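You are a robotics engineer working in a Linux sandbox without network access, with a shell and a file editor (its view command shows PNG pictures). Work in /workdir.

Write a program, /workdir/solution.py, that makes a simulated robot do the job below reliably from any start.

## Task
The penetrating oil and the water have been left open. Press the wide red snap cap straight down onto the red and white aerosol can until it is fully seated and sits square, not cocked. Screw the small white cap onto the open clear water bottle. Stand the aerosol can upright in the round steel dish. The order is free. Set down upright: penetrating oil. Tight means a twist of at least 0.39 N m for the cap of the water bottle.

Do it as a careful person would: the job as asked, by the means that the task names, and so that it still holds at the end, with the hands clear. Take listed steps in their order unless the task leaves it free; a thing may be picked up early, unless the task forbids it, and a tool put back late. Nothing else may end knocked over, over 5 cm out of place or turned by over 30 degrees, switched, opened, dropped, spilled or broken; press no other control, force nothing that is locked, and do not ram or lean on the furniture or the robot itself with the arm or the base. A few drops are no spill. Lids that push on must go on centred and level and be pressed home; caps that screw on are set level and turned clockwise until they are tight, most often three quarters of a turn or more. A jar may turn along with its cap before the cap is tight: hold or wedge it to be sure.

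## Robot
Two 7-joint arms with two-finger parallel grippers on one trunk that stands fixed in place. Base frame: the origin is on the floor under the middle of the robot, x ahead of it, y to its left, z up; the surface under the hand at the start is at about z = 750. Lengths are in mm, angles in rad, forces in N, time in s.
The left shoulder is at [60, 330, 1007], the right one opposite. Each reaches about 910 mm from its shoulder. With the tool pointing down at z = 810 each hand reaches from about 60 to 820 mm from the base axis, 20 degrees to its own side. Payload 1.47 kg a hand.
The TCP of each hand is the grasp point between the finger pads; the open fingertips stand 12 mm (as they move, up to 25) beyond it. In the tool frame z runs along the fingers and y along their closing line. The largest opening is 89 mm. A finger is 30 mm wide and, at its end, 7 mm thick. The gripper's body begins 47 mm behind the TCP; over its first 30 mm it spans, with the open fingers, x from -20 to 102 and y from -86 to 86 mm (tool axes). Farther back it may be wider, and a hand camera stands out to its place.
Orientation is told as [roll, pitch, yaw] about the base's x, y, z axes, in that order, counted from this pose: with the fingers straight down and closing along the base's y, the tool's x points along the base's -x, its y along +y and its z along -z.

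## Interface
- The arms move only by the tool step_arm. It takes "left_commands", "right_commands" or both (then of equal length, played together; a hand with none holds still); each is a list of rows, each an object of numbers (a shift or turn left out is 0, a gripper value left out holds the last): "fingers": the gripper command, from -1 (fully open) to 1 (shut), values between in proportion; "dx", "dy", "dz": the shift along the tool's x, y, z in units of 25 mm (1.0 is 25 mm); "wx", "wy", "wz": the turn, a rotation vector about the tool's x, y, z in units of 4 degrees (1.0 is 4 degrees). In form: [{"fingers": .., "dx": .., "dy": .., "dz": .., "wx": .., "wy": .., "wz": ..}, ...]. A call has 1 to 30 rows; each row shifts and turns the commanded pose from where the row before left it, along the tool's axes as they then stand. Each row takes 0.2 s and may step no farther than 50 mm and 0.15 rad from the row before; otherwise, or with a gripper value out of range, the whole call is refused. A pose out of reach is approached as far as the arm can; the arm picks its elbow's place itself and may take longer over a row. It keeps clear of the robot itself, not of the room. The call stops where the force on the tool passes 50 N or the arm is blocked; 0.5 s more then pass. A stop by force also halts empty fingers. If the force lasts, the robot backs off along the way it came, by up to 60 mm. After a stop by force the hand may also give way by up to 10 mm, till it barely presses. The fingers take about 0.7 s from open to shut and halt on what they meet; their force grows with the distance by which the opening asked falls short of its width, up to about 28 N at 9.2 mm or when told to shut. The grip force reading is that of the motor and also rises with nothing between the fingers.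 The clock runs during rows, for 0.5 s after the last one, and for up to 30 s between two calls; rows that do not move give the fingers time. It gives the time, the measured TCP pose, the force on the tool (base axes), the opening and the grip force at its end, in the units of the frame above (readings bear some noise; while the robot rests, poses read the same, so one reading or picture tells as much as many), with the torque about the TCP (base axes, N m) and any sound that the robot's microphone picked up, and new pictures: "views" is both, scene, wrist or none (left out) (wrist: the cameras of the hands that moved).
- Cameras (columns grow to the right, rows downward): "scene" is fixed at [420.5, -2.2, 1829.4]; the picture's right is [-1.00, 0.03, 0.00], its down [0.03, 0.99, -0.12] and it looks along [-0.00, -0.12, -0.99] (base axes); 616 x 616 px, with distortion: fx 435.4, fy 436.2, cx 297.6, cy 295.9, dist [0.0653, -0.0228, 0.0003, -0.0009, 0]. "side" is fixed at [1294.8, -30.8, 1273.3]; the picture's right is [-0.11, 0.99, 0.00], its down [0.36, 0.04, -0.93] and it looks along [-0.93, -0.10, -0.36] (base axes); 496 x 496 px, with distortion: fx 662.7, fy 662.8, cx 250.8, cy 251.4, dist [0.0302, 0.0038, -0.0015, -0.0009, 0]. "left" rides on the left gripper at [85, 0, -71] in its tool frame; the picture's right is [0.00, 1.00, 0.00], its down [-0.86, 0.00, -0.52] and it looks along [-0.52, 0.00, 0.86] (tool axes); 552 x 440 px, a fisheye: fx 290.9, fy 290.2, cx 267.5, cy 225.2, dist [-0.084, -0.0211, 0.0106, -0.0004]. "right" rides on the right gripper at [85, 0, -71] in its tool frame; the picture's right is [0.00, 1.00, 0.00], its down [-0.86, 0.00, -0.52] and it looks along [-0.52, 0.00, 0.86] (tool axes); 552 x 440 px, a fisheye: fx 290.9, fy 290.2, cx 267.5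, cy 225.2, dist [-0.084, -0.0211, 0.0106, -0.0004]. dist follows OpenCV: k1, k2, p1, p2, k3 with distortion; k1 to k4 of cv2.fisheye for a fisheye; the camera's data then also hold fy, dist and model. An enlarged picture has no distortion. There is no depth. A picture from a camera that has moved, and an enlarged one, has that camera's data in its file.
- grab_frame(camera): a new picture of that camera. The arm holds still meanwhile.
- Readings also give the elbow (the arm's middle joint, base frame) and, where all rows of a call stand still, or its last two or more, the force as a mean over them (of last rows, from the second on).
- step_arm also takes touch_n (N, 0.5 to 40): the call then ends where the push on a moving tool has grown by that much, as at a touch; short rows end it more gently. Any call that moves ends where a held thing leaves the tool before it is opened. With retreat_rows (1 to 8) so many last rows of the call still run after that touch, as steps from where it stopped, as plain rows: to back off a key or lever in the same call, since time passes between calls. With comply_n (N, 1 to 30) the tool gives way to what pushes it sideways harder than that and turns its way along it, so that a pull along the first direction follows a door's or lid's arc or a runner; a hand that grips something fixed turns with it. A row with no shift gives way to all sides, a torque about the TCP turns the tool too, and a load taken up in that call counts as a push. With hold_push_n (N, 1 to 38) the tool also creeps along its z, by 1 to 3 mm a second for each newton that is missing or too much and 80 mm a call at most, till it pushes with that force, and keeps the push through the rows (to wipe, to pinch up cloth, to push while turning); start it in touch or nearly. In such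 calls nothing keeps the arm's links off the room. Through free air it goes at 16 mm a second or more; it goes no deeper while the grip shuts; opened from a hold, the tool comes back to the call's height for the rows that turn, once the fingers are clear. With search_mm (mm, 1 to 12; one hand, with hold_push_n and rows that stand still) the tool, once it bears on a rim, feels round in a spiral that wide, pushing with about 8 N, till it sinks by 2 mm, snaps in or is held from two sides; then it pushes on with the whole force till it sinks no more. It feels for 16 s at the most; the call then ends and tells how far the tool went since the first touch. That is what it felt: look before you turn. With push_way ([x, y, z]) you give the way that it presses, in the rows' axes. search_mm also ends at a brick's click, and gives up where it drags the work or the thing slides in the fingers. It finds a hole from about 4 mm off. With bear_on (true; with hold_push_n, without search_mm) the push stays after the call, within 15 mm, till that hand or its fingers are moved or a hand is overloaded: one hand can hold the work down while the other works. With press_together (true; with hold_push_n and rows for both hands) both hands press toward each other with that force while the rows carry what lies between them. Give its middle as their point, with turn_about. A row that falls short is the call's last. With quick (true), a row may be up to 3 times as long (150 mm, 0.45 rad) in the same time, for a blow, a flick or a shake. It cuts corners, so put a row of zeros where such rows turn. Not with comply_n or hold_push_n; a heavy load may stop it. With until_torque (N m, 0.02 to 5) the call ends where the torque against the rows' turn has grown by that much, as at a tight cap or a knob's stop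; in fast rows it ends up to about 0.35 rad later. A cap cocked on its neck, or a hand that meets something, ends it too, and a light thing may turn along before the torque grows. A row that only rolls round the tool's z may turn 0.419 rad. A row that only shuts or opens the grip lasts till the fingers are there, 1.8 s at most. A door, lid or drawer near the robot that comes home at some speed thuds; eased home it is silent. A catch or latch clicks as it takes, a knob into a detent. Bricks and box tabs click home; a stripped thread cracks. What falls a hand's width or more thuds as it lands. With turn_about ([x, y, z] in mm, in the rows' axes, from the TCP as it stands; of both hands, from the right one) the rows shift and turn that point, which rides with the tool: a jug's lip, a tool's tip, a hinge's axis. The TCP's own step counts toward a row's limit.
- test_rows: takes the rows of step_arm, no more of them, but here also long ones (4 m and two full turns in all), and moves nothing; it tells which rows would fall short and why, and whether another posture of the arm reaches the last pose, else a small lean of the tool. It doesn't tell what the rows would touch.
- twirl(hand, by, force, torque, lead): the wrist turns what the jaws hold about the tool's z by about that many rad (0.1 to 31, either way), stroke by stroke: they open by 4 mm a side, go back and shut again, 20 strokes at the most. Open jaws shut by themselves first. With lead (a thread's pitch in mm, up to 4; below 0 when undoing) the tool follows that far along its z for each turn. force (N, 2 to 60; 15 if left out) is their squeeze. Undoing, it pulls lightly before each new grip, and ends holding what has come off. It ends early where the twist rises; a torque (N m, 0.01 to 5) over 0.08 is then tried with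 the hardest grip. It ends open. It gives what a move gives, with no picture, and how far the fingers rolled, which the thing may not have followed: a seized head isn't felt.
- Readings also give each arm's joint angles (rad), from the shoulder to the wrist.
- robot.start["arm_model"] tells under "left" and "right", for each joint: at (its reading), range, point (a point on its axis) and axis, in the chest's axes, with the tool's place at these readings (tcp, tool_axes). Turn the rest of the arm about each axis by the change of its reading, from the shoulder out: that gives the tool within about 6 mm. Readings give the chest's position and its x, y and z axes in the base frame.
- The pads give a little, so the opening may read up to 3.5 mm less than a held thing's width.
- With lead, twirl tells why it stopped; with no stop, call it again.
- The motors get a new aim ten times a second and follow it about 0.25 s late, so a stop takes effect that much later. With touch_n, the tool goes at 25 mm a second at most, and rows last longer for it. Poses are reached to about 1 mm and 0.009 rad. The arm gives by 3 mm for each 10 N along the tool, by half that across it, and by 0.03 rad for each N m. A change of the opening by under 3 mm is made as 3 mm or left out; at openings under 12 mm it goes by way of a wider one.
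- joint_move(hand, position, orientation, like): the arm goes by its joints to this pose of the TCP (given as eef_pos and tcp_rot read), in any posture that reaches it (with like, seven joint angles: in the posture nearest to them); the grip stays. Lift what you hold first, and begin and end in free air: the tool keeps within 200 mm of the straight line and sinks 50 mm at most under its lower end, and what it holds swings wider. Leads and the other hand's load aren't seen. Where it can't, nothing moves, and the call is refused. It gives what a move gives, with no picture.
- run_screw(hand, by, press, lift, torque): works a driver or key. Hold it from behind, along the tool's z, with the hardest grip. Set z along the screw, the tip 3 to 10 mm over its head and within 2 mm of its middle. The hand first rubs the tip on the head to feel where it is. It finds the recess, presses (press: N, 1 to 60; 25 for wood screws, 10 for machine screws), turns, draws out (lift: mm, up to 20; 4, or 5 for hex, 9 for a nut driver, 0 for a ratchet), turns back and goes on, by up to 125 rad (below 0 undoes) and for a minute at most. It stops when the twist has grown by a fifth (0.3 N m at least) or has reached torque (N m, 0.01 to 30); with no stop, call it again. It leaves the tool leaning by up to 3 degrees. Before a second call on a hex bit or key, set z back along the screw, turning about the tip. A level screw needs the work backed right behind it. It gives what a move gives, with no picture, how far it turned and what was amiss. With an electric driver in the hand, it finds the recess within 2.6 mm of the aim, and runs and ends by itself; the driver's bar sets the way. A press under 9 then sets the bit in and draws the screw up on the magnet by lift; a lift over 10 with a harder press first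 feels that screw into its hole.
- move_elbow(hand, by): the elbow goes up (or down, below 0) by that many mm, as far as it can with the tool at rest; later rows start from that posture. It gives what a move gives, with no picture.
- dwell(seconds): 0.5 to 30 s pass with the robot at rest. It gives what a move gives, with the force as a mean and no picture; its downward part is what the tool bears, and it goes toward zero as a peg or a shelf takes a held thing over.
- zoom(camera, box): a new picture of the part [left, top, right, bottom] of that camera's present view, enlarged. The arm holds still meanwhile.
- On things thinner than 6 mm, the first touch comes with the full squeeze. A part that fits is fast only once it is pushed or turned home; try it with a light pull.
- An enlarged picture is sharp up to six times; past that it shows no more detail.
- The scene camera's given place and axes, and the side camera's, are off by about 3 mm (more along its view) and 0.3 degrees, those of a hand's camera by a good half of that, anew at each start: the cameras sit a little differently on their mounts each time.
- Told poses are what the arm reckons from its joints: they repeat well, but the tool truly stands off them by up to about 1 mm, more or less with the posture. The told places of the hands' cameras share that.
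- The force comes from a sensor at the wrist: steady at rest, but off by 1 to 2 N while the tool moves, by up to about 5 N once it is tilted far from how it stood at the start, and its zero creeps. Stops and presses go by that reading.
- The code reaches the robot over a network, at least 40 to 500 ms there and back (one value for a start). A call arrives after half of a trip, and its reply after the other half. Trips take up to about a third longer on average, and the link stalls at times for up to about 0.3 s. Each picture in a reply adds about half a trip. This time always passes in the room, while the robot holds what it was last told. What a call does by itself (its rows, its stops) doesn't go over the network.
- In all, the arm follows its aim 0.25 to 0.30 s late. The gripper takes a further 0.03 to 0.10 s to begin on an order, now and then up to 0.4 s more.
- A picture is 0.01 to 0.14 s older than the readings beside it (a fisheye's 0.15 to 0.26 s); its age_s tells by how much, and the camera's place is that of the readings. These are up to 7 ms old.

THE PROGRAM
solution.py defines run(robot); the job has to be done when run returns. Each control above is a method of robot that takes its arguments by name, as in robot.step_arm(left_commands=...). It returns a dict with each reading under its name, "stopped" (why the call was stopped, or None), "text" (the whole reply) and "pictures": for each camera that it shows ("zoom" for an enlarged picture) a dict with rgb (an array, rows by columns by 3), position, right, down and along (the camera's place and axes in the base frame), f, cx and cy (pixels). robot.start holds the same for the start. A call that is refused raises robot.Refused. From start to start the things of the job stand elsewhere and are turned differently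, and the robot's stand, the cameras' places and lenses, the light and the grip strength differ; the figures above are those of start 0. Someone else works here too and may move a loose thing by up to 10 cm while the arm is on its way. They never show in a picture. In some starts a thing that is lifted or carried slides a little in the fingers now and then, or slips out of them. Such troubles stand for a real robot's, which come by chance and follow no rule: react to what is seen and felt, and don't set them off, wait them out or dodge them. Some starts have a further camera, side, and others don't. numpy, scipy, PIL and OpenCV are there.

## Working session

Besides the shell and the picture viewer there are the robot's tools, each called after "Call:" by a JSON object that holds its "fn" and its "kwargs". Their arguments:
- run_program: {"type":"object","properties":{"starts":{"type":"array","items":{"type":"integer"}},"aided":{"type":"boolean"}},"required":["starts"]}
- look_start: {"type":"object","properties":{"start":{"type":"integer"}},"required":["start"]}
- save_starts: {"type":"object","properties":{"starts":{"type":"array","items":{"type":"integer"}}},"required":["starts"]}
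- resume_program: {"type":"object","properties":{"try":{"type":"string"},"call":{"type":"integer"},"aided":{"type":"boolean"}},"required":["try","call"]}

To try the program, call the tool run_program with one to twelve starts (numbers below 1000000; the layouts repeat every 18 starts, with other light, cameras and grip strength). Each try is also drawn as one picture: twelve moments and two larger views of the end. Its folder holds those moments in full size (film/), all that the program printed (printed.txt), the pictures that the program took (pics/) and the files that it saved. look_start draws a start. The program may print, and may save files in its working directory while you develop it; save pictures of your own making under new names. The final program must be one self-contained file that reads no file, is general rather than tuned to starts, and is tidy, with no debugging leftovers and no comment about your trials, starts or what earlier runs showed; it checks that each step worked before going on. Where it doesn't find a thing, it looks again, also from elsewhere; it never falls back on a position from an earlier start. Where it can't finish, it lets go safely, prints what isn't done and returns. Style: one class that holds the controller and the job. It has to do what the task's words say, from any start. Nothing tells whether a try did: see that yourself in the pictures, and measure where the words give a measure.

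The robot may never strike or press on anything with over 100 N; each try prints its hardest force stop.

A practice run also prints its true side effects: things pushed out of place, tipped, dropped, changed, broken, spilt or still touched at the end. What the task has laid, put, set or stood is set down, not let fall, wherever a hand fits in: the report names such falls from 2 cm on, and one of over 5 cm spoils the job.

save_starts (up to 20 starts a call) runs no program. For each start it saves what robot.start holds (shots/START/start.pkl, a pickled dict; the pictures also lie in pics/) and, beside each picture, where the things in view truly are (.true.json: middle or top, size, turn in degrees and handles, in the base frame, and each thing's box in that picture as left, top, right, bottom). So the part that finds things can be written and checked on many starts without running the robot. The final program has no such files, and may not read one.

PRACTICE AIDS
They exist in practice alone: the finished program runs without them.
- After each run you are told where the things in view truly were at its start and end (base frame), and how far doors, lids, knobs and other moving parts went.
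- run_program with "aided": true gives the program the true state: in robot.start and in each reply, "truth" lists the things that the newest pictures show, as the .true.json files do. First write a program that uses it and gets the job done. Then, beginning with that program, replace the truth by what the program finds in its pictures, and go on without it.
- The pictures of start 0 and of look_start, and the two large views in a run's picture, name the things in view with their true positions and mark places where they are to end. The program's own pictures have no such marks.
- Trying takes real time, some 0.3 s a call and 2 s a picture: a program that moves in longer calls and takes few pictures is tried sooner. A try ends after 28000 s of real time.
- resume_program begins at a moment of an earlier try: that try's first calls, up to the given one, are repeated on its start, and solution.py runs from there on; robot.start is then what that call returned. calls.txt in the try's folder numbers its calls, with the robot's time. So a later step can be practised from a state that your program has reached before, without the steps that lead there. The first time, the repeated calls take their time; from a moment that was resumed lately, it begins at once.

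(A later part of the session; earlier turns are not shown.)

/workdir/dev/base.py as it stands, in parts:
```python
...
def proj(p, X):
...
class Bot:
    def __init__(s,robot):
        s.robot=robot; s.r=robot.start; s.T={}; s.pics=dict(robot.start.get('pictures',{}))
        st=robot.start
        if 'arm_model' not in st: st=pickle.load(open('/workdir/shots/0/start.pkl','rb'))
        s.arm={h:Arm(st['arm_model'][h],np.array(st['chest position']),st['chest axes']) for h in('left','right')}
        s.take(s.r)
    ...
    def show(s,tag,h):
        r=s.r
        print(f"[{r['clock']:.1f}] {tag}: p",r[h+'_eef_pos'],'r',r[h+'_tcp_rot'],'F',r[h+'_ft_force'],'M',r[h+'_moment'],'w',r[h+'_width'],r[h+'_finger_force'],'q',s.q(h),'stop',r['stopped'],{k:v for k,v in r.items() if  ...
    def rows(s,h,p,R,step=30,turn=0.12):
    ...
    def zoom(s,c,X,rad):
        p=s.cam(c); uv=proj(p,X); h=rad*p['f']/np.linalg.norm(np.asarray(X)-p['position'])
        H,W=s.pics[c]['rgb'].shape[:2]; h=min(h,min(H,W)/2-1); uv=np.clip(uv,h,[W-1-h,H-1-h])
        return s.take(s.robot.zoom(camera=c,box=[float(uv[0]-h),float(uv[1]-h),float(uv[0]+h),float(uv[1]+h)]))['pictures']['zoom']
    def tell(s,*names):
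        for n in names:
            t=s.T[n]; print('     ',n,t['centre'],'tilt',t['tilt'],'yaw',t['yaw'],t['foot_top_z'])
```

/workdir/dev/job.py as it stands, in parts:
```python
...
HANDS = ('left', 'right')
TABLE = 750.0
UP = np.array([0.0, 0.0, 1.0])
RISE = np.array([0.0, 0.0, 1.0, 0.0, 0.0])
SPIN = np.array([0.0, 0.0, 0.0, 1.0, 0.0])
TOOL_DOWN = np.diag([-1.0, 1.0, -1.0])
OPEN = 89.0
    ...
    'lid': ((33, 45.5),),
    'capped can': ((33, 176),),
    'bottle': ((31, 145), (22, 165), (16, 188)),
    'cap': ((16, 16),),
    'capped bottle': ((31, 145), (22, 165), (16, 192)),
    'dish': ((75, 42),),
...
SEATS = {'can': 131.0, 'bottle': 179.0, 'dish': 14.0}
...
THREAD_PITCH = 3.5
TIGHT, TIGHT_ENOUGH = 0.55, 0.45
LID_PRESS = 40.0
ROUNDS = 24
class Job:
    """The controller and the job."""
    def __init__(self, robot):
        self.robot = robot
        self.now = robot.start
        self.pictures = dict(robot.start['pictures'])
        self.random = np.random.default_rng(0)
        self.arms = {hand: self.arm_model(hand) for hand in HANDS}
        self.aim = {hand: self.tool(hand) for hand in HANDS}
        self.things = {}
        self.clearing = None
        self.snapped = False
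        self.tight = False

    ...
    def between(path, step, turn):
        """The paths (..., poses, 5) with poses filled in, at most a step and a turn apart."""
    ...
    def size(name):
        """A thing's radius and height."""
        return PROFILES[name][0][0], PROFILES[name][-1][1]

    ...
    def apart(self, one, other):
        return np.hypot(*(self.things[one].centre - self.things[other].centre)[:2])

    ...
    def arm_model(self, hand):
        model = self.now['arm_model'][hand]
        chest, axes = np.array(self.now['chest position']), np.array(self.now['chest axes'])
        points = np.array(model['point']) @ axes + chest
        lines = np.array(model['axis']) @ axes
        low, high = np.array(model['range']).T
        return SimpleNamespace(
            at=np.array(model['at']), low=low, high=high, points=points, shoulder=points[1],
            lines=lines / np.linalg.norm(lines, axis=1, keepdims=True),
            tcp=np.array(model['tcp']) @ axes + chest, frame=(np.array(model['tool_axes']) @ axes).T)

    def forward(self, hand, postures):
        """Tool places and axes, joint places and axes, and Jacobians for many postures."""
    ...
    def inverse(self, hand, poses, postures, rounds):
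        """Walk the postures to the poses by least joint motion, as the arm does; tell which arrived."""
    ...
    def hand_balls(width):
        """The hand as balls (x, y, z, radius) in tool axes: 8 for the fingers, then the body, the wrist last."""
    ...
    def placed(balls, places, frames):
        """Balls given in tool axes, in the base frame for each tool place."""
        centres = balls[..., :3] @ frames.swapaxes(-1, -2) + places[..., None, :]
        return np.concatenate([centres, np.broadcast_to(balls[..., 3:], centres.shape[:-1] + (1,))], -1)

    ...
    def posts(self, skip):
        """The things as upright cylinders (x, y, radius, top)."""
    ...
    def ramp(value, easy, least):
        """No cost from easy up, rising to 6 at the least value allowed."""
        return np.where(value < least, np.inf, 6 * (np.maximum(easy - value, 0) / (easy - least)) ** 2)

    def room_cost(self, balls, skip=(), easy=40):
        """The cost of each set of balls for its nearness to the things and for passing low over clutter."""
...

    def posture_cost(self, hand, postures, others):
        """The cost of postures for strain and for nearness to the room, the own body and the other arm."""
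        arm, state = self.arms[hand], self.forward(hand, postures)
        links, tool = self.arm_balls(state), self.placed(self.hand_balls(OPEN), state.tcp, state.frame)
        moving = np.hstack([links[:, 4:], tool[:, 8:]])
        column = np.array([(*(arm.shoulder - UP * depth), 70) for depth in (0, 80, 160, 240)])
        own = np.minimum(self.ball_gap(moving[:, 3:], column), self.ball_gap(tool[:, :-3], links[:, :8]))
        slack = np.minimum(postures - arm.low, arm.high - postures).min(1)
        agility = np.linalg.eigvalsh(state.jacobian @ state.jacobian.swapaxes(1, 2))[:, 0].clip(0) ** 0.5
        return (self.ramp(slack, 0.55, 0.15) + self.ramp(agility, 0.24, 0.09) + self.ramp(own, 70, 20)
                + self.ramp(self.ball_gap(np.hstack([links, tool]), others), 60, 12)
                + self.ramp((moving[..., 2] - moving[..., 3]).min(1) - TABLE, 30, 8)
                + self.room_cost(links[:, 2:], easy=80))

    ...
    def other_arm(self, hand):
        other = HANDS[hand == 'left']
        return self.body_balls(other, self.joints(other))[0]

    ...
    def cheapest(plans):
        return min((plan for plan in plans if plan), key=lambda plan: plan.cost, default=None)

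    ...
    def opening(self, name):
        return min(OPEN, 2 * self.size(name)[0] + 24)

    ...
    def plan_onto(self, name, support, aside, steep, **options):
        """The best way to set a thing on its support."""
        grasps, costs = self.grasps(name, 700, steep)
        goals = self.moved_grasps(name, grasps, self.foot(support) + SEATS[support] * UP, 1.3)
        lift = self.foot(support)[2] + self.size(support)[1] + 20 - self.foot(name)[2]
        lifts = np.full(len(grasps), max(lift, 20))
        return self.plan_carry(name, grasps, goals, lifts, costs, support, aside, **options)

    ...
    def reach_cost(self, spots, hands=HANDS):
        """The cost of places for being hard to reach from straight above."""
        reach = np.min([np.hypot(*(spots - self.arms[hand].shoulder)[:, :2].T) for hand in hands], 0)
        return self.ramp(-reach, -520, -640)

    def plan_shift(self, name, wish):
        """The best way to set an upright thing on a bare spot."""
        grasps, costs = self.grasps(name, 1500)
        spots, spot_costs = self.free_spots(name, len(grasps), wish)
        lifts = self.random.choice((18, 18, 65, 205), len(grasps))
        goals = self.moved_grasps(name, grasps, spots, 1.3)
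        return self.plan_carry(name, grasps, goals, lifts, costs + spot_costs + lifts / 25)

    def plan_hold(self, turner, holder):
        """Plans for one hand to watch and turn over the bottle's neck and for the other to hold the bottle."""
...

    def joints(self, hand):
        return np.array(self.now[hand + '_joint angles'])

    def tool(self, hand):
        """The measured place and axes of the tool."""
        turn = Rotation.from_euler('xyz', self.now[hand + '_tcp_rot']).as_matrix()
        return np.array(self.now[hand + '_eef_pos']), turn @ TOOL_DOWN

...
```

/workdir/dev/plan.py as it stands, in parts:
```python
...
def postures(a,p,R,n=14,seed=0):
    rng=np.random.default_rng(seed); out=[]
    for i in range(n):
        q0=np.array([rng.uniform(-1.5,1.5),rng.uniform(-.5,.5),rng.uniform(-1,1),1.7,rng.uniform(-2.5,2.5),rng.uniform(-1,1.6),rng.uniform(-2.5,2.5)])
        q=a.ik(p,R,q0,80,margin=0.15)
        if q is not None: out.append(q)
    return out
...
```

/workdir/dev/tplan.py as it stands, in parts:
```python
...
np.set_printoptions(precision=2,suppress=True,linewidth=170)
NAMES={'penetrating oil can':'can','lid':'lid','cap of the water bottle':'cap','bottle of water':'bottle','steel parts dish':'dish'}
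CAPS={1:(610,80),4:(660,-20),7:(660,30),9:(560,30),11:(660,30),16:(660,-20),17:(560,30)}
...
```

```bash
cd /workdir/dev; python - <<'E'
s=open('job.py').read()
i=s.index("    def joints(self, hand):")
s=s[:i]+'''    # ------------------------------------------------------------------ moving

    def joints(self, hand):
        return np.array(self.now[hand + '_joint angles'])

    def tool(self, hand):
        """The measured place and axes of the tool."""
        turn = Rotation.from_euler('xyz', self.now[hand + '_tcp_rot']).as_matrix()
        return np.array(self.now[hand + '_eef_pos']), turn @ TOOL_DOWN

    def pose(self, hand, near=0.0):
        """The commanded pose, with its heading within half a turn of the given one."""
        place, frame = self.aim[hand]
        heading = np.arctan2(frame[0, 1], -frame[1, 1])
        heading = near + (heading - near + np.pi) % (2 * np.pi) - np.pi
        return np.r_[place, heading, np.arctan2(frame[2, 0], -frame[2, 2])]

    def force(self, hand):
        """The tool's downward push."""
        return self.now[hand + '_ft_force'][2]

    def note(self, reply):
        """Keep a reply's readings; tell why the call was stopped, if it was."""
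        self.now = reply
        self.sounds += str(reply.get('heard') or '')
        return reply['stopped']

    def step(self, hand, rows, **options):
        stopped = self.note(self.robot.step_arm(**{hand + '_commands': rows}, **options))
        if stopped:
            self.aim[hand] = self.tool(hand)
        if stopped and ('left the tool' in stopped or not options):
            raise RuntimeError(f'the {hand} hand was {stopped}')
        return bool(stopped)

    def move(self, hand, *poses, step=40.0, turn=0.12, rest=0, **options):
        """Go through the poses in straight lines; with options, tell whether they stopped the hand."""
        path = self.between(np.vstack([self.pose(hand, poses[0][3]), *poses]), step, turn)[1:]
        aims = [self.aim[hand]] + list(zip(path[:, :3], self.frame(path)))
        rows = []
        for (place, frame), (next_place, next_frame) in zip(aims, aims[1:]):
            twist = Rotation.from_matrix(frame.T @ next_frame).as_rotvec(degrees=True)
            values = np.r_[(next_place - place) @ frame / 25, twist / 4]
            rows.append(dict(zip(('dx', 'dy', 'dz', 'wx', 'wy', 'wz'), values.tolist())))
        rows += [{}] * rest
        for first in range(0, len(rows), 30):
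            if self.step(hand, rows[first:first + 30], **options):
                return True
        self.aim[hand] = aims[-1]
        if np.linalg.norm(self.tool(hand)[0] - aims[-1][0]) > 10 + abs(self.force(hand)):
            self.aim[hand] = self.tool(hand)
            raise RuntimeError(f'the {hand} hand fell short of its aim')
        return False

    def creep(self, hand, *poses):
        """Go through the poses slowly, where nothing should be touched."""
        if self.move(hand, *poses, step=15, touch_n=6):
            raise RuntimeError(f'the {hand} hand touched something on its way')

    def lower(self, hand, pose, margin):
        """Come down from a margin over the pose till the hand bears on something; tell how high over the pose."""
        self.move(hand, pose + margin * RISE)
        if not self.move(hand, pose - 12 * RISE, step=3, touch_n=3.5):
            raise RuntimeError(f'the {hand} hand found nothing to bear on')
        return self.tool(hand)[0][2] - pose[2]

    def fingers(self, hand, width):
        self.step(hand, [{'fingers': float(np.clip(1 - 2 * width / OPEN, -1, 1))}])

    def check_grip(self, hand, name):
        width = self.now[hand + '_width'] - 2 * self.size(name)[0]
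        if not -8.5 < width < 3:
            raise RuntimeError(f'the {hand} hand does not hold the {name}')

    def grip(self, hand, name):
        """Grip with the full force; the fingers stay wide of the can's nozzle even if the can slips."""
        self.fingers(hand, 54 if name == 'can' or name == 'capped can' else 0)
        self.check_grip(hand, name)

    def travel(self, hand, posture, pose=None):
        """Go by the joints to a posture, round whatever is in the way."""
        arm, start = self.arms[hand], self.joints(hand)
        if np.abs(posture - start).max() > 0.02:
            vias = (start + posture) / 2 + self.random.normal(size=(120, 7)) * np.linspace(0, 0.7, 120)[:, None]
            vias = np.vstack([np.clip(vias, arm.low + 0.2, arm.high - 0.2), self.parked(hand)])
            parts = np.linspace(0, 1, 13)[1:, None]
            ways = np.hstack([start + parts * (vias - start)[:, None], vias[:, None] + parts * (posture - vias)[:, None]])
            flat = ways.reshape(-1, 7)
            state = self.forward(hand, flat)
            tool = self.placed(self.hand_balls(OPEN), state.tcp, state.frame)
            costs = self.posture_cost(hand, flat, self.other_arm(hand), False) + self.room_cost(tool, easy=70)
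            costs += self.ramp(state.tcp[:, 2] - TABLE, 200, 100)
            lengths = np.linalg.norm(vias - start, axis=1) + np.linalg.norm(posture - vias, axis=1)
            totals = np.minimum(costs, 1e4).reshape(len(vias), -1).mean(1) * 4 + lengths
            best = totals.argmin()
            if np.isinf(costs.reshape(len(vias), -1)[best, 2:]).any():
                raise RuntimeError(f'the {hand} arm has no clear way')
            for first, last in ((start, vias[best]), (vias[best], posture)):
                count = int(np.abs(last - first).max() / 1.2) + 1
                for knot in np.linspace(first, last, count + 1)[1:]:
                    self.jump(hand, knot)
        if pose is not None:
            self.move(hand, pose, rest=1)

    def jump(self, hand, posture):
        state = self.forward(hand, posture[None])
        place, frame = state.tcp[0], state.frame[0]
        angles = Rotation.from_matrix(frame @ TOOL_DOWN).as_euler('xyz')
        stopped = self.note(self.robot.joint_move(hand=hand, position=place.tolist(), orientation=angles.tolist(),
                                                  like=posture.tolist()))
        self.aim[hand] = self.tool(hand)
        if stopped:
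            raise RuntimeError(f'the {hand} arm was {stopped}')

    def parked(self, hand):
        """A posture high at the arm's own side, out of the scene camera's sight of the table."""
        shoulder = self.arms[hand].shoulder
        side = np.sign(shoulder[1])
        pose = np.r_[shoulder + (250, 190 * side, 130), 0.65 * side, 0]
        return self.inverse(hand, pose[None], np.array([[0, 0, 0, 1.5, 0, 1.5, 0.0]]), 30)[0][0]

    def clear_hands(self):
        """Open the hands, lift them straight off whatever they held and park them, the higher one first."""
        for hand in sorted(HANDS, key=lambda hand: -self.tool(hand)[0][2]):
            if self.now[hand + '_width'] < OPEN - 3:
                self.fingers(hand, OPEN)
            pose = self.pose(hand)
            tops = [top for x, y, _, top in self.posts(())[1:] if np.hypot(x - pose[0], y - pose[1]) < 130]
            height = max([TABLE + 150] + tops) + 50 - pose[2]
            if height > 5:
                try:
                    self.move(hand, pose + min(height, 40) * RISE, step=10)
                    self.move(hand, pose + height * RISE, step=30)
                except RuntimeError as trouble:
                    print(trouble)
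            self.travel(hand, self.parked(hand))

    # ------------------------------------------------------------------ carrying

    def follow(self, hand, name, planned):
        """Look at a thing from the hand; the shift that a pose planned for its former centre needs."""
        self.things[name] = self.inspect(hand, name)
        shift = np.r_[(self.things[name].centre - planned)[:2], 0, 0, 0]
        if np.linalg.norm(shift) > 22:
            raise RuntimeError(f'the {name} has been moved')
        return shift

    def fetch(self, plan):
        """Take the plan's thing and bring it beside its goal."""
        hand, name, planned = plan.hand, plan.name, self.things[plan.name].centre
        entry, hover, grasp = plan.path[:3]
        self.fingers(hand, self.opening(name))
        self.travel(hand, plan.postures[0], entry)
        shift = self.follow(hand, name, planned)
        self.creep(hand, hover + shift)
        shift = self.follow(hand, name, planned)
        self.move(hand, hover + shift, rest=1)
        self.creep(hand, grasp + shift)
        self.grip(hand, name)
        plan.path[1:4] += shift
        plan.taken = self.things.pop(name)
        self.move(hand, *plan.path[3:6])
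        self.check_grip(hand, name)

    def put_back(self, plan):
        """Set a thing that is still in the hand down where it was taken."""
        self.check_grip(plan.hand, plan.name)
        pose = self.pose(plan.hand, plan.path[6, 3])
        pose[2] = max(pose[2], plan.path[6, 2])
        self.move(plan.hand, pose, *plan.path[5:2:-1], step=25)
        self.lower(plan.hand, plan.path[2], plan.path[3, 2] - plan.path[2, 2])
        self.things[plan.name] = plan.taken

    def held_pose(self, plan, foot):
        """The tool pose that stands the held thing upright on a foot, from where the hand camera sees it held."""
        hand, name = plan.hand, plan.name
        frame = self.frame(plan.path[2])
        centre, axis = self.inspect_held(hand, name, (plan.taken.centre - plan.path[2, :3]) @ frame,
                                         plan.taken.axis @ frame)
        pose = plan.path[7].copy()
        tilt = np.arctan2(axis[0], -axis[2])
        if abs(tilt - pose[4]) > 0.3:
            raise RuntimeError(f'the {name} has turned in the fingers')
        if abs(tilt - pose[4]) > 0.07:
            pose[4] = tilt
        pose[:3] = foot - self.frame(pose) @ (centre - axis * self.size(name)[1] / 2)
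        return pose

    def set_onto(self, plan, support):
        """Carry a thing onto its support, looking at both on the way; it is still held at the end."""
        hand, planned = plan.hand, self.things[support].centre
        self.fetch(plan)
        try:
            self.follow(hand, support, planned)
            goal = self.held_pose(plan, self.foot(support) + SEATS[support] * UP)
            clear = self.size(support)[1] - SEATS[support]
            self.move(hand, self.pose(hand, goal[3]) * (1 - RISE) + (goal[2] + clear + 15) * RISE,
                      goal + (clear + 15) * RISE)
            self.check_grip(hand, plan.name)
            if self.lower(hand, goal, clear + 5) > 16:
                raise RuntimeError(f'the {plan.name} does not go onto the {support}')
        except RuntimeError as trouble:
            print(trouble)
            self.put_back(plan)
            raise

    def shift(self, name, wish):
        """Set an upright thing on a bare spot."""
        plan = self.plan_shift(name, wish)
        if not plan:
            return False
        self.fetch(plan)
        self.lower(plan.hand, plan.path[7], min(plan.path[6, 2] - plan.path[7, 2], 35))
        self.things[name] = SimpleNamespace(axis=UP, centre=np.r_[plan.path[7, :2], plan.taken.centre[2]])
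        return True

    # ------------------------------------------------------------------ the can

    def press_lid(self, hand, pose):
        """Press the middle of the lid with the shut fingertips, harder and harder, till it snaps home."""
        planned = self.things['capped can'].centre
        self.move(hand, pose)
        self.follow(hand, 'capped can', planned)
        self.fingers(hand, 0)
        fingertip = np.array([-14 if pose[4] > 0.05 else 0, 0, 25.5])
        top = self.foot('capped can') + self.size('capped can')[1] * UP
        pose = np.r_[top - self.frame(pose) @ fingertip, pose[3:]]
        self.move(hand, pose + 15 * RISE, rest=3)
        idle = self.force(hand)
        if abs(self.lower(hand, pose, 12)) > 6:
            raise RuntimeError('the lid does not sit down on the can')
        touch = self.tool(hand)[0]
        for _ in range(20):
            push = self.force(hand) - idle
            if push > (22 if 'snap' in self.sounds else LID_PRESS):
                break
            drift = self.tool(hand)[0] - touch
            self.move(hand, self.pose(hand) - np.r_[0.7 * drift[:2], 2.5, 0, 0], rest=2)
        self.move(hand, pose + 25 * RISE, step=8)
        self.snapped = 'snap' in self.sounds

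    def seat_lid(self):
        plan = self.plan_onto('lid', 'can', 85, False)
        if not plan:
            return False
        self.sounds = ''
        self.set_onto(plan, 'can')
        can = self.foot('can')
        del self.things['can']
        self.things['capped can'] = SimpleNamespace(axis=UP, centre=can + self.size('capped can')[1] / 2 * UP)
        self.fingers(plan.hand, OPEN)
        self.press_lid(plan.hand, self.pose(plan.hand) + 65 * RISE)
        return True

    def stand_can(self):
        """Stand the capped can in the dish, bringing it close first."""
        dish = self.things['dish'].centre
        plan = self.apart('capped can', 'dish') < 260 and self.plan_onto('capped can', 'dish', 100, True)
        if not plan:
            return self.shift('capped can', lambda spots: self.reach_cost(spots)
                              + np.hypot(*(spots - dish)[:, :2].T) / 20)
        self.set_onto(plan, 'dish')
        self.things['capped can'] = SimpleNamespace(axis=UP, centre=np.r_[dish[:2], plan.taken.centre[2] + 14])
        return True

    # ------------------------------------------------------------------ the bottle

    def hold_bottle(self, plan):
        """Take hold of the bottle while the other hand watches it from above, then find its neck exactly."""
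        turner, holder, planned = plan.watch.hand, plan.hold.hand, self.things['bottle'].centre
        entry, ready, grasp = plan.hold.path
        self.travel(holder, plan.hold.postures[0], entry)
        self.creep(holder, ready)
        self.travel(turner, plan.watch.postures[0], plan.watch.path[0])
        shift = self.follow(turner, 'bottle', planned)
        self.move(holder, ready + shift, grasp + shift, step=15)
        self.grip(holder, 'bottle')
        seen = []
        for pose in plan.watch.path[:2]:
            self.move(turner, pose + shift, rest=2)
            self.follow(turner, 'bottle', planned + shift[:3])
            seen.append(self.things['bottle'].centre)
        self.things['bottle'].centre = np.mean(seen, 0)

    def seat_cap(self, plan):
        """Set the cap over the neck, feeling for it where it stays on the rim."""
        hand, seat = plan.hand, self.foot('bottle') + SEATS['bottle'] * UP
        self.fetch(plan)
        try:
            for _ in range(3):
                goal = self.held_pose(plan, seat)
                self.move(hand, goal + 22 * RISE)
                height = self.lower(hand, goal, 15)
                if height > 4.5:
                    self.step(hand, [{}] * 3, hold_push_n=8, search_mm=6)
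                    self.aim[hand] = self.tool(hand)
                    height = self.tool(hand)[0][2] - goal[2]
                if height <= 4.5:
                    return
                self.move(hand, goal + 30 * RISE, step=10)
                self.check_grip(hand, 'cap')
            raise RuntimeError('the cap does not go onto the neck')
        except RuntimeError as trouble:
            print(trouble)
            self.put_back(plan)
            raise

    def twist(self, hand):
        """The torque with which the hand turns clockwise."""
        return self.now[hand + '_moment'][2]

    def screw_cap(self, hand, outward):
        """Turn the cap clockwise, stroke by stroke, till it is tight."""
        foot, turned, stroke = self.foot('capped bottle'), 0.0, 2.8
        for _ in range(6):
            start = np.r_[foot + max(207.5 - THREAD_PITCH * turned / (2 * np.pi), 204.5) * UP, outward + stroke / 2, 0]
            self.fingers(hand, 48)
            self.move(hand, start, rest=2)
            self.grip(hand, 'cap')
            end = start - stroke * (SPIN + THREAD_PITCH / (2 * np.pi) * RISE)
            stopped = self.move(hand, end, turn=0.08, until_torque=0.35)
            turned += start[3] - self.pose(hand, outward)[3]
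            if stopped:
                break
        else:
            raise RuntimeError('the cap turns without getting tight')
        self.move(hand, self.pose(hand), rest=3)
        for _ in range(10):
            self.move(hand, self.pose(hand) - 0.025 * SPIN, rest=3)
            if self.twist(hand) > TIGHT:
                break
        self.tight = self.twist(hand) > TIGHT_ENOUGH
        print('turned', np.degrees(turned), self.twist(hand))
        self.fingers(hand, 48)

    def cap_bottle(self):
        plan = self.cheapest(self.plan_hold(*hands) for hands in (HANDS, HANDS[::-1]))
        if not plan:
            return False
        self.hold_bottle(plan)
        self.seat_cap(plan.carry)
        bottle = self.foot('bottle')
        del self.things['bottle']
        self.things['capped bottle'] = SimpleNamespace(axis=UP, centre=bottle + self.size('capped bottle')[1] / 2 * UP)
        self.screw_cap(plan.watch.hand, plan.watch.path[:2, 3].mean())
        return True

    # ------------------------------------------------------------------ the job

    def advance(self):
        """Do the next step that can be done; False when nothing is left."""
        if not self.tight:
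            if self.cap_bottle():
                return True
            bottle = self.things['bottle'].centre
            if self.shift('cap', lambda spots: self.reach_cost(spots) + np.hypot(*(spots - bottle)[:, :2].T) / 60):
                return True
        if 'lid' in self.things:
            return self.seat_lid()
        if self.apart('capped can', 'dish') > 30:
            return self.stand_can()
        return False

    def run(self):
        for _ in range(ROUNDS):
            try:
                self.clear_hands()
                self.survey()
                if not self.advance():
                    return
            except (RuntimeError, self.robot.Refused) as trouble:
                print(trouble)

    # ------------------------------------------------------------------ seeing

    def free_room(self, x, y):
        return np.full(np.shape(x), 300.0)


def run(robot):
    Job(robot).run()
'''
s=s.replace("        self.snapped = False\n","        self.sounds = ''\n        self.snapped = False\n",1)
s=s.replace('''    def posture_cost(self, hand, postures, others):''','''    def posture_cost(self, hand, postures, others, steered=True):''')
s=s.replace('''        return (self.ramp(slack, 0.55, 0.15) + self.ramp(agility, 0.24, 0.09) + self.ramp(own, 70, 20)
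''','''        strain = self.ramp(slack, 0.55, 0.15) + self.ramp(agility, 0.24, 0.09) if steered else 0
        return (strain + self.ramp(own, 70, 20)
''')
open('job.py','w').write(s)
E
cat > wrap.py <<'E'
# development wrapper: logging and (optionally) true state in place of vision
import sys,pickle,time,traceback,builtins,numpy as np
from types import SimpleNamespace as NS
import job
from job import Job,TABLE,UP,HANDS
from base import proj
np.set_printoptions(precision=2,suppress=True,linewidth=190)
NAMES={'penetrating oil can':'can','lid':'lid','cap of the water bottle':'cap','bottle of water':'bottle','steel parts dish':'dish'}
class Spy:
    def __init__(s,robot):
        s.robot=robot; s.Refused=robot.Refused; s.T={}; s.f=open('log.txt','w'); s.n=0; s.clock=0; s.last=None
        s.start=robot.start
        if 'arm_model' not in s.start:
            st=pickle.load(open('/workdir/shots/0/start.pkl','rb')); s.start=dict(s.start,arm_model=st['arm_model'],pictures=st['pictures'])
        s.take(s.start)
    def log(s,*a): print(*a,file=s.f,flush=True)
    def take(s,r):
        for t in r.get('truth',[]):
            n=NAMES.get(t['name'])
            if n:
                o=s.T.get(n)
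                if o and (np.linalg.norm(np.subtract(o['centre'],t['centre']))>0.5 or o['tilt']!=t['tilt']): s.log('        ~',n,[int(v) for v in t['centre']],t['tilt'],int(t['yaw']))
                s.T[n]=t
    def __getattr__(s,name):
        fn=getattr(s.robot,name)
        def call(**k):
            s.n+=1; r=fn(**k); 
            who=[f.name for f in traceback.extract_stack()[:-1] if f.filename.endswith('job.py')][2:]
            if 'clock' in r:
                h=k.get('hand') or ('left' if 'left_commands' in k else 'right'); s.clock=r['clock']
                s.log(f"{s.n} [{r['clock']:.1f}]",'/'.join(who[-3:]),h[0],r[h+'_eef_pos'],'F',r[h+'_ft_force'],'Mz',r[h+'_moment'][2],'w',r[h+'_width'],r[h+'_finger_force'],(r['stopped'] or '')[:110],r.get('heard') or '')
            s.take(r); return r
        return call
class Dev(Job):
    def __init__(s,spy):
        s.spy=spy; s.samples=[]; Job.__init__(s,spy)
    def keep(s,kind,name,pic,**k):
        s.samples.append(dict(kind=kind,name=name,pic=pic,truth=dict(s.spy.T),**k)); pickle.dump(s.samples,open('samples.pkl','wb'))
    def travel(s,hand,posture,pose=None):
        Job.travel(s,hand,posture,pose); d=np.abs(s.joints(hand)-posture).max()
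        if d>0.1: s.spy.log('   posture off',posture,s.joints(hand))
    def choose(s,*a,**k):
        p=Job.choose(s,*a,**k)
        s.spy.log('   plan',traceback.extract_stack()[-2].name,a[0],p and (round(p.cost,1),np.degrees(p.path[min(2,len(p.path)-1),3:]).round().tolist(),p.path[-2,:2].round().tolist())); return p
class Stub(Dev):
    def true(s,name):
        t=s.spy.T[name.split()[-1]]; c=np.array(t['centre']); c[2]=t['foot_top_z'][0]+s.size(name)[1]/2
        if t['tilt']>10: raise SystemExit(name+' fell')
        return NS(centre=c,axis=UP)
    def zoomat(s,c,X,rad):
        p=dict(s.pictures[c])
        if c in HANDS:
            x,R=s.tool(c); p.update(position=x+R@[85,0,-71],right=R[:,1],down=R@[-.8557,0,-.5175],along=R@[-.5175,0,.8557])
        uv=proj(p,X); h=rad*p['f']/np.linalg.norm(X-p['position']); H,W=p['rgb'].shape[:2]; h=min(h,min(H,W)/2-1); uv=np.clip(uv,h,[W-1-h,H-1-h])
        return s.robot.zoom(camera=c,box=[float(uv[0]-h),float(uv[1]-h),float(uv[0]+h),float(uv[1]+h)])['pictures']['zoom']
    def survey(s):
        s.keep('scene',None,s.robot.grab_frame(camera='scene')['pictures']['scene']); T=s.spy.T
        near=lambda a,b:np.hypot(*np.subtract(T[a]['centre'],T[b]['centre'])[:2])<10
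        names=['dish']+(['capped can'] if near('lid','can') else ['lid','can'])+(['capped bottle'] if near('cap','bottle') else ['cap','bottle'])
        old=set(s.things); s.things={n:s.true(n) for n in names}
        if not old:
            for n in names: s.keep('scenezoom',n,s.zoomat('scene',s.things[n].centre,100))
    def inspect(s,hand,name):
        s.keep('hand',name,s.robot.grab_frame(camera=hand)['pictures'][hand],tool=s.tool(hand))
        if name=='bottle': s.keep('handzoom',name,s.zoomat(hand,s.foot(name)+165*UP,50),tool=s.tool(hand))
        return s.true(name)
    def inspect_held(s,hand,name,centre,axis):
        x,R=s.tool(hand); s.keep('held',name,s.robot.grab_frame(camera=hand)['pictures'][hand],tool=(x,R),guess=(centre,axis))
        if name=='cap': s.keep('heldzoom',name,s.zoomat(hand,x+R@centre,34),tool=(x,R),guess=(centre,axis))
        c=(s.true(name).centre-x)@R; s.spy.log('   held',c,'planned',centre); return c,axis
def go(robot,cls):
    spy=Spy(robot); job.print=lambda *a:(spy.log('!!',*a),print(f'[{spy.clock:.0f}]',*a))
    try: cls(spy).run()
    except SystemExit as e: print(e)
    except Exception: spy.log(traceback.format_exc()); print(traceback.format_exc()[-600:])
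E
cat > ../solution.py <<'E'
import sys; sys.path.insert(0,'/workdir/dev')
import wrap
wrap.job.ROUNDS=8
def run(robot): wrap.go(robot,wrap.Stub)
E
python tplan.py 3 4 5 7 8 9 10 11 12 13 14 15 16 17 | grep -v '   t ' | cut -c1-100
```

```text
3 {'can': [809, -124], 'bottle': [284, 55], 'dish': [370, -229], 'cap': [460, -20], 'lid': [520, -14
   turner left 14.5 watch 0.4 carry 8.8
   hold right cost 5.2 head -99 tilt -68 -> [269. -34.] -99 lift 0 [ 1.69 -1.08 -0.8   2.72  2.49 -0
   turner right 7.7 watch 0.5 carry 6.6
   hold left cost 0.6 head 69 tilt -68 -> [316. 139.] 69 lift 0 [ 0.2  -0.32 -0.26  2.55  0.96  1.59
   lid right cost 5.6 head 72 tilt 35 -> [ 809. -124.] 38 lift 181 [-0.59  0.28  0.84  2.04  0.45  0
   shift right cost 8.0 head 60 tilt 65 -> [ 513. -297.] 78 lift 18 [-0.63  1.21  1.24  1.4  -0.13  
4 {'can': [589, -41], 'bottle': [471, 49], 'dish': [506, -216], 'lid': [720, -140], 'cap': [660, -20
   lid right cost 4.3 head 89 tilt 20 -> [589. -41.] 104 lift 181 [-0.15  0.61  0.49  1.36  0.08  1.
   shift right cost 8.8 head 127 tilt 65 -> [ 599. -109.] 101 lift 18 [-0.26  1.03  0.8   1.06  0.4 
5 {'can': [732, -64], 'bottle': [448, 85], 'dish': [441, -163], 'lid': [620, -90], 'cap': [560, 30]}
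   turner left 6.8 watch 0.4 carry 4.9
   hold right cost 1.4 head 158 tilt -68 -> [364. 118.] 158 lift 0 [ 0.56  0.56  1.06  1.8  -1.47  1
   turner right 8.7 watch 0.6 carry 5.6
   hold left cost 2.5 head -171 tilt -68 -> [359.  72.] -171 lift 0 [ 1.48 -0.45 -0.22  2.67 -1.41  
   lid right cost 4.6 head -31 tilt 35 -> [732. -64.] 1 lift 181 [ 0.06  0.33  0.5   1.87 -0.93  0.7
   shift right cost 9.3 head 62 tilt 65 -> [ 569. -286.] 63 lift 18 [-0.51  0.78  0.99  1.69  0.9   
7 {'can': [783, -49], 'bottle': [557, 134], 'dish': [474, -142], 'cap': [610, -20], 'lid': [670, -14
   turner left 6.6 watch 0.5 carry 5.4
   hold right cost 0.8 head 166 tilt -68 -> [470. 155.] 166 lift 0 [ 0.82  0.48  0.48  1.67 -1.46  1
   lid right cost 4.7 head 51 tilt 35 -> [783. -49.] 48 lift 181 [-0.13  0.33  0.4   1.89  0.52  0.5
   shift left cost 12.0 head 19 tilt 65 -> [ 582. -237.] -6 lift 65 [ 0.42  1.03  0.57  0.96 -1.72  
8 {'can': [774, 21], 'bottle': [416, 151], 'dish': [333, -133], 'lid': [520, -40], 'cap': [460, 80]}
   lid left cost 5.3 head 4 tilt 35 -> [774.  21.] -27 lift 181 [ 0.56  0.27 -0.01  1.98 -0.56  0.37
   shift right cost 8.5 head 68 tilt 65 -> [ 460. -218.] 101 lift 18 [-0.21  0.98  0.87  1.3   0.59 
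9 {'can': [737, -120], 'bottle': [423, 86], 'dish': [442, -209], 'cap': [560, 30], 'lid': [620, -90]
   turner left 7.3 watch 0.4 carry 5.5
   hold right cost 1.4 head -152 tilt -68 -> [343.  45.] -152 lift 0 [ 0.96 -0.39  0.1   2.62 -1.9  
   turner right 7.0 watch 0.6 carry 5.0
   hold left cost 1.5 head 115 tilt -68 -> [384. 167.] 115 lift 0 [ 1.26 -0.79 -1.4   2.6  -2.3  -0.
   lid right cost 4.0 head 32 tilt 20 -> [ 737. -120.] 25 lift 181 [ 0.1   0.28  0.24  1.86 -0.01  0
   shift right cost 7.1 head 78 tilt 65 -> [ 591. -238.] 75 lift 18 [-0.39  0.78  0.62  1.43  0.88  
10 {'can': [720, -146], 'bottle': [313, 194], 'dish': [299, -78], 'lid': [520, -140], 'cap': [460, -
   turner left 10.0 watch 0.4 carry 7.3
   hold right cost 2.3 head -128 tilt -68 -> [257. 123.] -128 lift 0 [ 0.59 -0.35  0.57  2.47 -2.47 
   turner right 7.4 watch 0.6 carry 6.5
   hold left cost 0.3 head 65 tilt -68 -> [351. 276.] 65 lift 0 [-0.23 -0.02 -0.19  2.22  0.71  1.92
   lid right cost 4.2 head -25 tilt 20 -> [ 720. -146.] -10 lift 181 [ 0.1   0.13  0.34  2.02 -0.41 
   shift right cost 11.4 head 56 tilt 65 -> [ 366. -270.] 94 lift 18 [ 2.26 -0.92 -1.86  1.91  0.5  
11 {'can': [779, -39], 'bottle': [542, 105], 'dish': [422, -72], 'cap': [610, 80], 'lid': [670, -40]
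   lid right cost 4.6 head 38 tilt 35 -> [779. -39.] 13 lift 181 [ 0.24  0.4   0.19  1.83 -0.12  0.3
   shift right cost 10.8 head 66 tilt 65 -> [ 561. -141.] 99 lift 65 [-0.29  0.9   0.8   1.38  0.76 
12 {'can': [784, -19], 'bottle': [299, 122], 'cap': [460, 80], 'dish': [273, -110], 'lid': [520, -40
   turner left 9.9 watch 0.4 carry 5.9
   hold right cost 3.6 head -137 tilt -58 -> [230.  58.] -137 lift 0 [ 1.19 -0.61  0.02  2.74 -1.44 
   turner right 11.1 watch 0.6 carry 8.5
   hold left cost 2.1 head 73 tilt -68 -> [325. 208.] 73 lift 0 [-0.35 -0.27  0.02  2.5   0.89  1.77
   lid right cost 5.1 head 6 tilt 35 -> [784. -19.] 5 lift 181 [-0.43  0.47  1.09  1.94 -1.18  0.69 
   shift left cost 9.0 head -72 tilt 65 -> [ 373. -215.] -96 lift 18 [ 0.42  0.91 -0.3   1.09  1.54 
13 {'can': [678, 9], 'bottle': [507, 304], 'dish': [413, -32], 'lid': [620, -90], 'cap': [560, 30]}
   turner left 8.9 watch 0.4 carry 7.8
   hold right cost 0.7 head -149 tilt -68 -> [429. 259.] -149 lift 0 [ 0.91  0.35  0.22  1.82 -1.84 
   lid right cost 4.5 head 7 tilt 20 -> [678.   9.] 5 lift 181 [ 0.1   0.28  0.36  1.87 -0.31  0.69 
   shift right cost 9.8 head -12 tilt 65 -> [464. 119.] -12 lift 65 [ 0.59  0.49  0.13  1.71 -1.59  
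14 {'can': [759, -137], 'bottle': [443, 68], 'dish': [451, -120], 'lid': [670, -140], 'cap': [610, -
   turner left 6.1 watch 0.4 carry 4.8
   hold right cost 0.8 head -169 tilt -68 -> [354.  52.] -169 lift 0 [ 0.83 -0.24  0.38  2.49 -1.53 
   turner right 7.5 watch 0.6 carry 6.5
   hold left cost 0.4 head 70 tilt -68 -> [473. 153.] 70 lift 0 [-0.2   0.19  0.11  2.    1.    1.66
   lid right cost 5.9 head -25 tilt 50 -> [ 759. -137.] -7 lift 181 [-0.44  0.49  1.    1.93 -1.6   
   shift right cost 11.0 head 50 tilt 65 -> [ 566. -240.] 53 lift 65 [-0.75  0.95  1.21  1.8   0.4  
15 {'can': [821, -111], 'bottle': [267, 81], 'lid': [520, -140], 'dish': [336, -123], 'cap': [460, -
   turner right 7.2 watch 0.6 carry 6.4
   hold left cost 0.3 head 56 tilt -68 -> [316. 156.] 56 lift 0 [ 0.01 -0.15 -0.09  2.37  0.85  1.79
   lid right cost 5.6 head -42 tilt 35 -> [ 821. -111.] -2 lift 181 [ 0.16  0.25  0.32  1.94 -0.86  
   shift right cost 10.0 head -35 tilt 65 -> [ 518. -240.] -50 lift 18 [ 0.77  0.96 -0.54  1.1  -0.8
16 {'can': [780, -83], 'bottle': [537, 133], 'dish': [472, -100], 'cap': [610, 30], 'lid': [670, -90
   turner left 7.9 watch 0.5 carry 5.7
   hold right cost 1.8 head 150 tilt -68 -> [458. 177.] 150 lift 0 [ 1.05  0.75  0.36  1.23 -1.34  1
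   turner right 14.3 watch 6.2 carry 7.6
   hold left cost 0.6 head 116 tilt -68 -> [497. 214.] 116 lift 0 [ 0.24 -0.27 -0.37  2.52  1.39  1.
   lid right cost 4.6 head 35 tilt 35 -> [780. -83.] 36 lift 181 [-0.12  0.39  0.46  1.88  0.1   0.3
   shift right cost 10.9 head 62 tilt 65 -> [ 592. -204.] 88 lift 65 [-0.25  0.77  0.61  1.44  1.04 
17 {'can': [814, -166], 'bottle': [491, 45], 'cap': [560, 30], 'dish': [357, -201], 'lid': [620, -90
   lid right cost 4.8 head -18 tilt 35 -> [ 814. -166.] -6 lift 181 [ 0.48  0.33 -0.11  1.86 -0.63  
   shift right cost 7.9 head 36 tilt 65 -> [ 512. -213.] 65 lift 18 [-0.59  0.95  1.03  1.68  0.12 -
```

Call:
{"fn": "run_program", "kwargs": {"starts": [23], "aided": true}}

```text
start 23: the program ran to its end; ended at 251 s after 159 calls; force stops 0; side effects: none; picture: runs/016_start23/film.png
truly, at the start (base frame, mm): penetrating oil can middle [732.0, -64.0, 831.0], turned 156.0 degrees; bottle of water middle [448.0, 85.0, 844.0], turned -24.0 degrees; nipple dish top [441.0, -163.0, 764.0], turned 27.0 degrees; steel parts dish middle [441.0, -163.0, 771.0], turned 27.0 degrees; lid middle [620.0, -90.0, 773.0], turned -90.0 degrees; spanner middle [635.0, -250.0, 754.0], turned -78.0 degrees; cap of the water bottle middle [560.0, 30.0, 758.0], turned -90.0 degrees; axle nut middle [740.0, -185.0, 754.0], turned -90.0 degrees
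truly, at the end (base frame, mm): penetrating oil can middle [441.0, -163.0, 845.0], turned 156.0 degrees; bottle of water middle [447.0, 86.0, 844.0], turned -25.0 degrees; nipple dish top [441.0, -163.0, 764.0], turned 27.0 degrees; lid middle [441.0, -163.0, 917.0], turned -67.0 degrees
truly, parts that move: spoke 4 anticlockwise of the valve hole turns from 0 (shut) to 25 (open) degrees: -0 at the start, -0 to -0 on the way, -0 at the end; spoke 2 anticlockwise of the valve hole turns from 0 (shut) to 25 (open) degrees: -0 at the start, -0 to -0 on the way, -0 at the end; kitchen scale tare button slides from 0 (shut) to 2 (open) mm: -0 at the start, -0 to -0 on the way, -0 at the end; spoke 3 anticlockwise of the valve hole turns from 0 (shut) to 25 (open) degrees: -0 at the start, -0 to -0 on the way, -0 at the end; spoke 5 anticlockwise of the valve hole turns from 0 (shut) to 25 (open) degrees: 0 at the start, 0 to 0 on the way, 0 at the end; spoke 6 anticlockwise of the valve hole turns from 0 (shut) to 25 (open) degrees: -0 at the start, -0 to -0 on the way, -0 at the end; spoke 8 anticlockwise of the valve hole turns from 0 (shut) to 25 (open) degrees: 0 at the start, 0 to 0 on the way, 0 at the end; spoke 7 anticlockwise of the valve hole turns from 0 (shut) to 25 (open) degrees: 0 at the start, 0 to 0 on the way, 0 at the end
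[112] turned 255.3179243265283 0.62
```

```bash
cd /workdir
grep -v '~' runs/016_start23/log.txt | grep -E 'seat_cap|screw_cap|press_lid|lower|plan|!!|posture|held' | cut -c1-175 | head -80
```

```text
   plan plan_hold left (np.float64(0.4), [-122.0, 0.0], [448.0, 85.0])
   plan plan_hold right (np.float64(1.3), [166.0, -68.0], [361.0, 107.0])
   plan <genexpr> left (np.float64(5.1), [-40.0, 0.0], [448.0, 85.0])
   plan plan_hold right (np.float64(0.5), [-43.0, 0.0], [448.0, 85.0])
   plan plan_hold left (np.float64(2.4), [-170.0, -68.0], [359.0, 70.0])
   plan <genexpr> right (np.float64(5.3), [-52.0, 0.0], [448.0, 85.0])
   held [ 0.17 -0.83 22.  ] planned [ 0.   0.  21.5]
45 [67.7] seat_cap/move/step l [447.9, 85.4, 982.0] F [-0.1, -0.2, 0.2] Mz 0.0 w 31.2 28.0  
46 [68.5] lower/move/step l [447.8, 86.1, 973.8] F [0.1, 0.1, -0.2] Mz 0.0 w 31.2 28.0  
47 [70.7] lower/move/step l [447.4, 85.8, 958.2] F [-0.4, 0.6, 0.9] Mz 0.0 w 31.2 27.8 stopped in row 8 (left hand): the force on the tool changed by as much as was asked; the
48 [71.7] screw_cap/fingers/step l [447.4, 85.8, 958.2] F [-0.3, 0.1, 0.3] Mz 0.01 w 48.4 0.0  
49 [74.8] screw_cap/move/step l [449.0, 86.0, 957.3] F [0.0, -0.1, 0.4] Mz 0.0 w 48.4 0.1  
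51 [83.5] screw_cap/move/step l [448.6, 86.0, 956.9] F [-0.8, -2.3, -1.3] Mz 0.0 w 31.6 27.4  
52 [85.1] screw_cap/move/step l [448.2, 85.6, 956.7] F [-0.4, -2.1, -1.1] Mz 0.02 w 31.6 28.3  
53 [86.9] screw_cap/fingers/step l [449.2, 85.8, 957.7] F [-0.3, -0.1, 0.4] Mz -0.01 w 47.6 0.0  
54 [92.8] screw_cap/move/step l [448.3, 85.9, 957.4] F [-0.1, -0.2, 0.2] Mz 0.0 w 47.6 0.1  
56 [99.1] screw_cap/move/step l [448.6, 85.2, 956.2] F [-0.6, 0.3, 0.1] Mz -0.23 w 31.2 27.9 stopped in row 22 (left hand): the torque grew by the amount asked; the commanded 
57 [100.3] screw_cap/move/step l [448.6, 85.3, 956.2] F [0.0, 0.3, 0.1] Mz -0.2 w 31.2 28.3  
58 [101.8] screw_cap/move/step l [448.6, 85.2, 956.1] F [-0.2, -0.5, 0.1] Mz 0.11 w 31.2 27.6  
59 [103.2] screw_cap/move/step l [448.9, 85.1, 956.2] F [-0.8, -0.4, 0.4] Mz 0.4 w 31.2 28.1  
60 [104.7] screw_cap/move/step l [448.8, 85.1, 956.2] F [-1.1, -0.4, 0.2] Mz 0.42 w 31.2 27.7  
61 [106.1] screw_cap/move/step l [448.7, 85.1, 956.2] F [-0.6, -0.5, 0.2] Mz 0.47 w 31.2 27.9  
62 [107.6] screw_cap/move/step l [448.7, 85.0, 956.2] F [-0.6, -0.7, 0.1] Mz 0.49 w 31.2 28.2  
63 [109.0] screw_cap/move/step l [448.8, 85.0, 956.2] F [-0.4, -0.5, 0.2] Mz 0.54 w 31.2 27.7  
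64 [110.4] screw_cap/move/step l [449.1, 84.9, 956.2] F [-0.5, -0.5, 0.1] Mz 0.55 w 31.6 27.4  
65 [111.9] screw_cap/move/step l [448.9, 85.1, 956.2] F [0.5, -0.7, 0.2] Mz 0.62 w 31.6 27.8  
!! turned 255.3179243265283 0.62
66 [112.9] screw_cap/fingers/step l [449.0, 85.2, 956.2] F [0.0, -0.3, 0.1] Mz -0.01 w 47.6 0.0  
   plan <genexpr> left (np.float64(5.4), [15.0, 35.0], [732.0, -64.0])
   plan <genexpr> right (np.float64(4.5), [-17.0, 35.0], [732.0, -64.0])
   held [-4.6   0.63  7.71] planned [-4.73  0.    6.76]
92 [154.4] lower/move/step r [731.4, -61.8, 948.0] F [-1.2, 1.3, 0.0] Mz -0.09 w 63.6 28.3  
93 [157.7] lower/move/step r [730.8, -62.0, 911.8] F [-1.3, 0.2, -0.4] Mz -0.04 w 65.6 28.1 stopped in row 14 (right hand): the force on the tool changed by as much as was ask
95 [160.2] press_lid/move/step r [731.0, -62.1, 977.5] F [-0.5, -0.1, 0.2] Mz 0.0 w 88.8 0.0  
97 [161.8] press_lid/fingers/step r [731.2, -62.0, 977.8] F [-0.6, 0.2, -0.1] Mz -0.03 w 0.0 23.1  
98 [163.2] press_lid/move/step r [726.9, -63.4, 970.5] F [-0.5, 0.3, -0.4] Mz -0.03 w 0.0 22.8  
99 [164.0] lower/move/step r [726.9, -63.5, 967.1] F [-0.7, 0.5, -0.4] Mz -0.04 w 0.0 22.7  
100 [166.0] lower/move/step r [727.6, -63.2, 954.8] F [-0.8, 0.4, 0.5] Mz -0.04 w 0.0 22.1 stopped in row 7 (right hand): the force on the tool changed by as much as was asked
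101 [167.3] press_lid/move/step r [727.8, -63.0, 954.7] F [-0.8, 0.1, 2.3] Mz -0.01 w 0.0 22.4  
102 [168.5] press_lid/move/step r [727.6, -63.0, 954.5] F [-0.5, 0.2, 4.9] Mz -0.03 w 0.0 22.4  
103 [169.7] press_lid/move/step r [727.6, -62.9, 954.4] F [-0.8, 0.1, 6.7] Mz -0.03 w 0.0 22.1  
104 [171.0] press_lid/move/step r [727.6, -63.0, 954.1] F [-1.6, 0.1, 9.4] Mz -0.03 w 0.0 21.8  
105 [172.2] press_lid/move/step r [728.1, -63.2, 953.8] F [-1.7, -0.3, 10.9] Mz -0.01 w 0.0 22.0  
106 [173.4] press_lid/move/step r [727.8, -62.9, 953.2] F [-3.2, -1.6, 13.0] Mz 0.0 w 0.0 22.1  snap
107 [174.7] press_lid/move/step r [728.1, -63.0, 953.2] F [-3.7, -1.5, 15.1] Mz -0.01 w 0.0 22.0  
108 [175.9] press_lid/move/step r [728.0, -63.1, 953.1] F [-3.9, -1.7, 17.0] Mz 0.0 w 0.0 22.2  
109 [177.2] press_lid/move/step r [728.3, -62.9, 953.2] F [-4.4, -1.9, 19.8] Mz -0.01 w 0.0 22.1  
110 [178.4] press_lid/move/step r [727.8, -63.0, 953.0] F [-4.8, -2.3, 21.6] Mz 0.0 w 0.0 21.7  
111 [179.7] press_lid/move/step r [727.7, -62.9, 953.0] F [-5.1, -2.5, 24.7] Mz -0.01 w 0.0 22.0  
112 [181.7] press_lid/move/step r [726.8, -62.5, 979.9] F [-1.0, 0.5, -0.4] Mz -0.06 w 0.0 22.9  
   plan <genexpr> left (np.float64(12.3), [20.0, 65.0], [587.0, -216.0])
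   plan <genexpr> right (np.float64(11.1), [65.0, 65.0], [585.0, -222.0])
127 [207.8] lower/move/step r [584.2, -220.2, 846.8] F [-0.7, 0.0, -3.1] Mz -0.06 w 66.0 28.2 stopped in row 6 (right hand): the force on the tool changed by as much as was as
   plan <genexpr> left None
   plan <genexpr> right (np.float64(3.3), [155.0, 0.0], [441.0, -163.0])
   held [-0.27  0.25 47.  ] planned [ 0.  0. 48.]
150 [237.3] lower/move/step r [440.5, -162.9, 930.6] F [-0.4, 0.4, -3.4] Mz 0.01 w 66.0 28.3  
151 [240.4] lower/move/step r [440.7, -163.3, 899.5] F [-0.8, 0.1, -2.4] Mz 0.01 w 66.0 28.0 stopped in row 13 (right hand): the force on the tool changed by as much as was as
```

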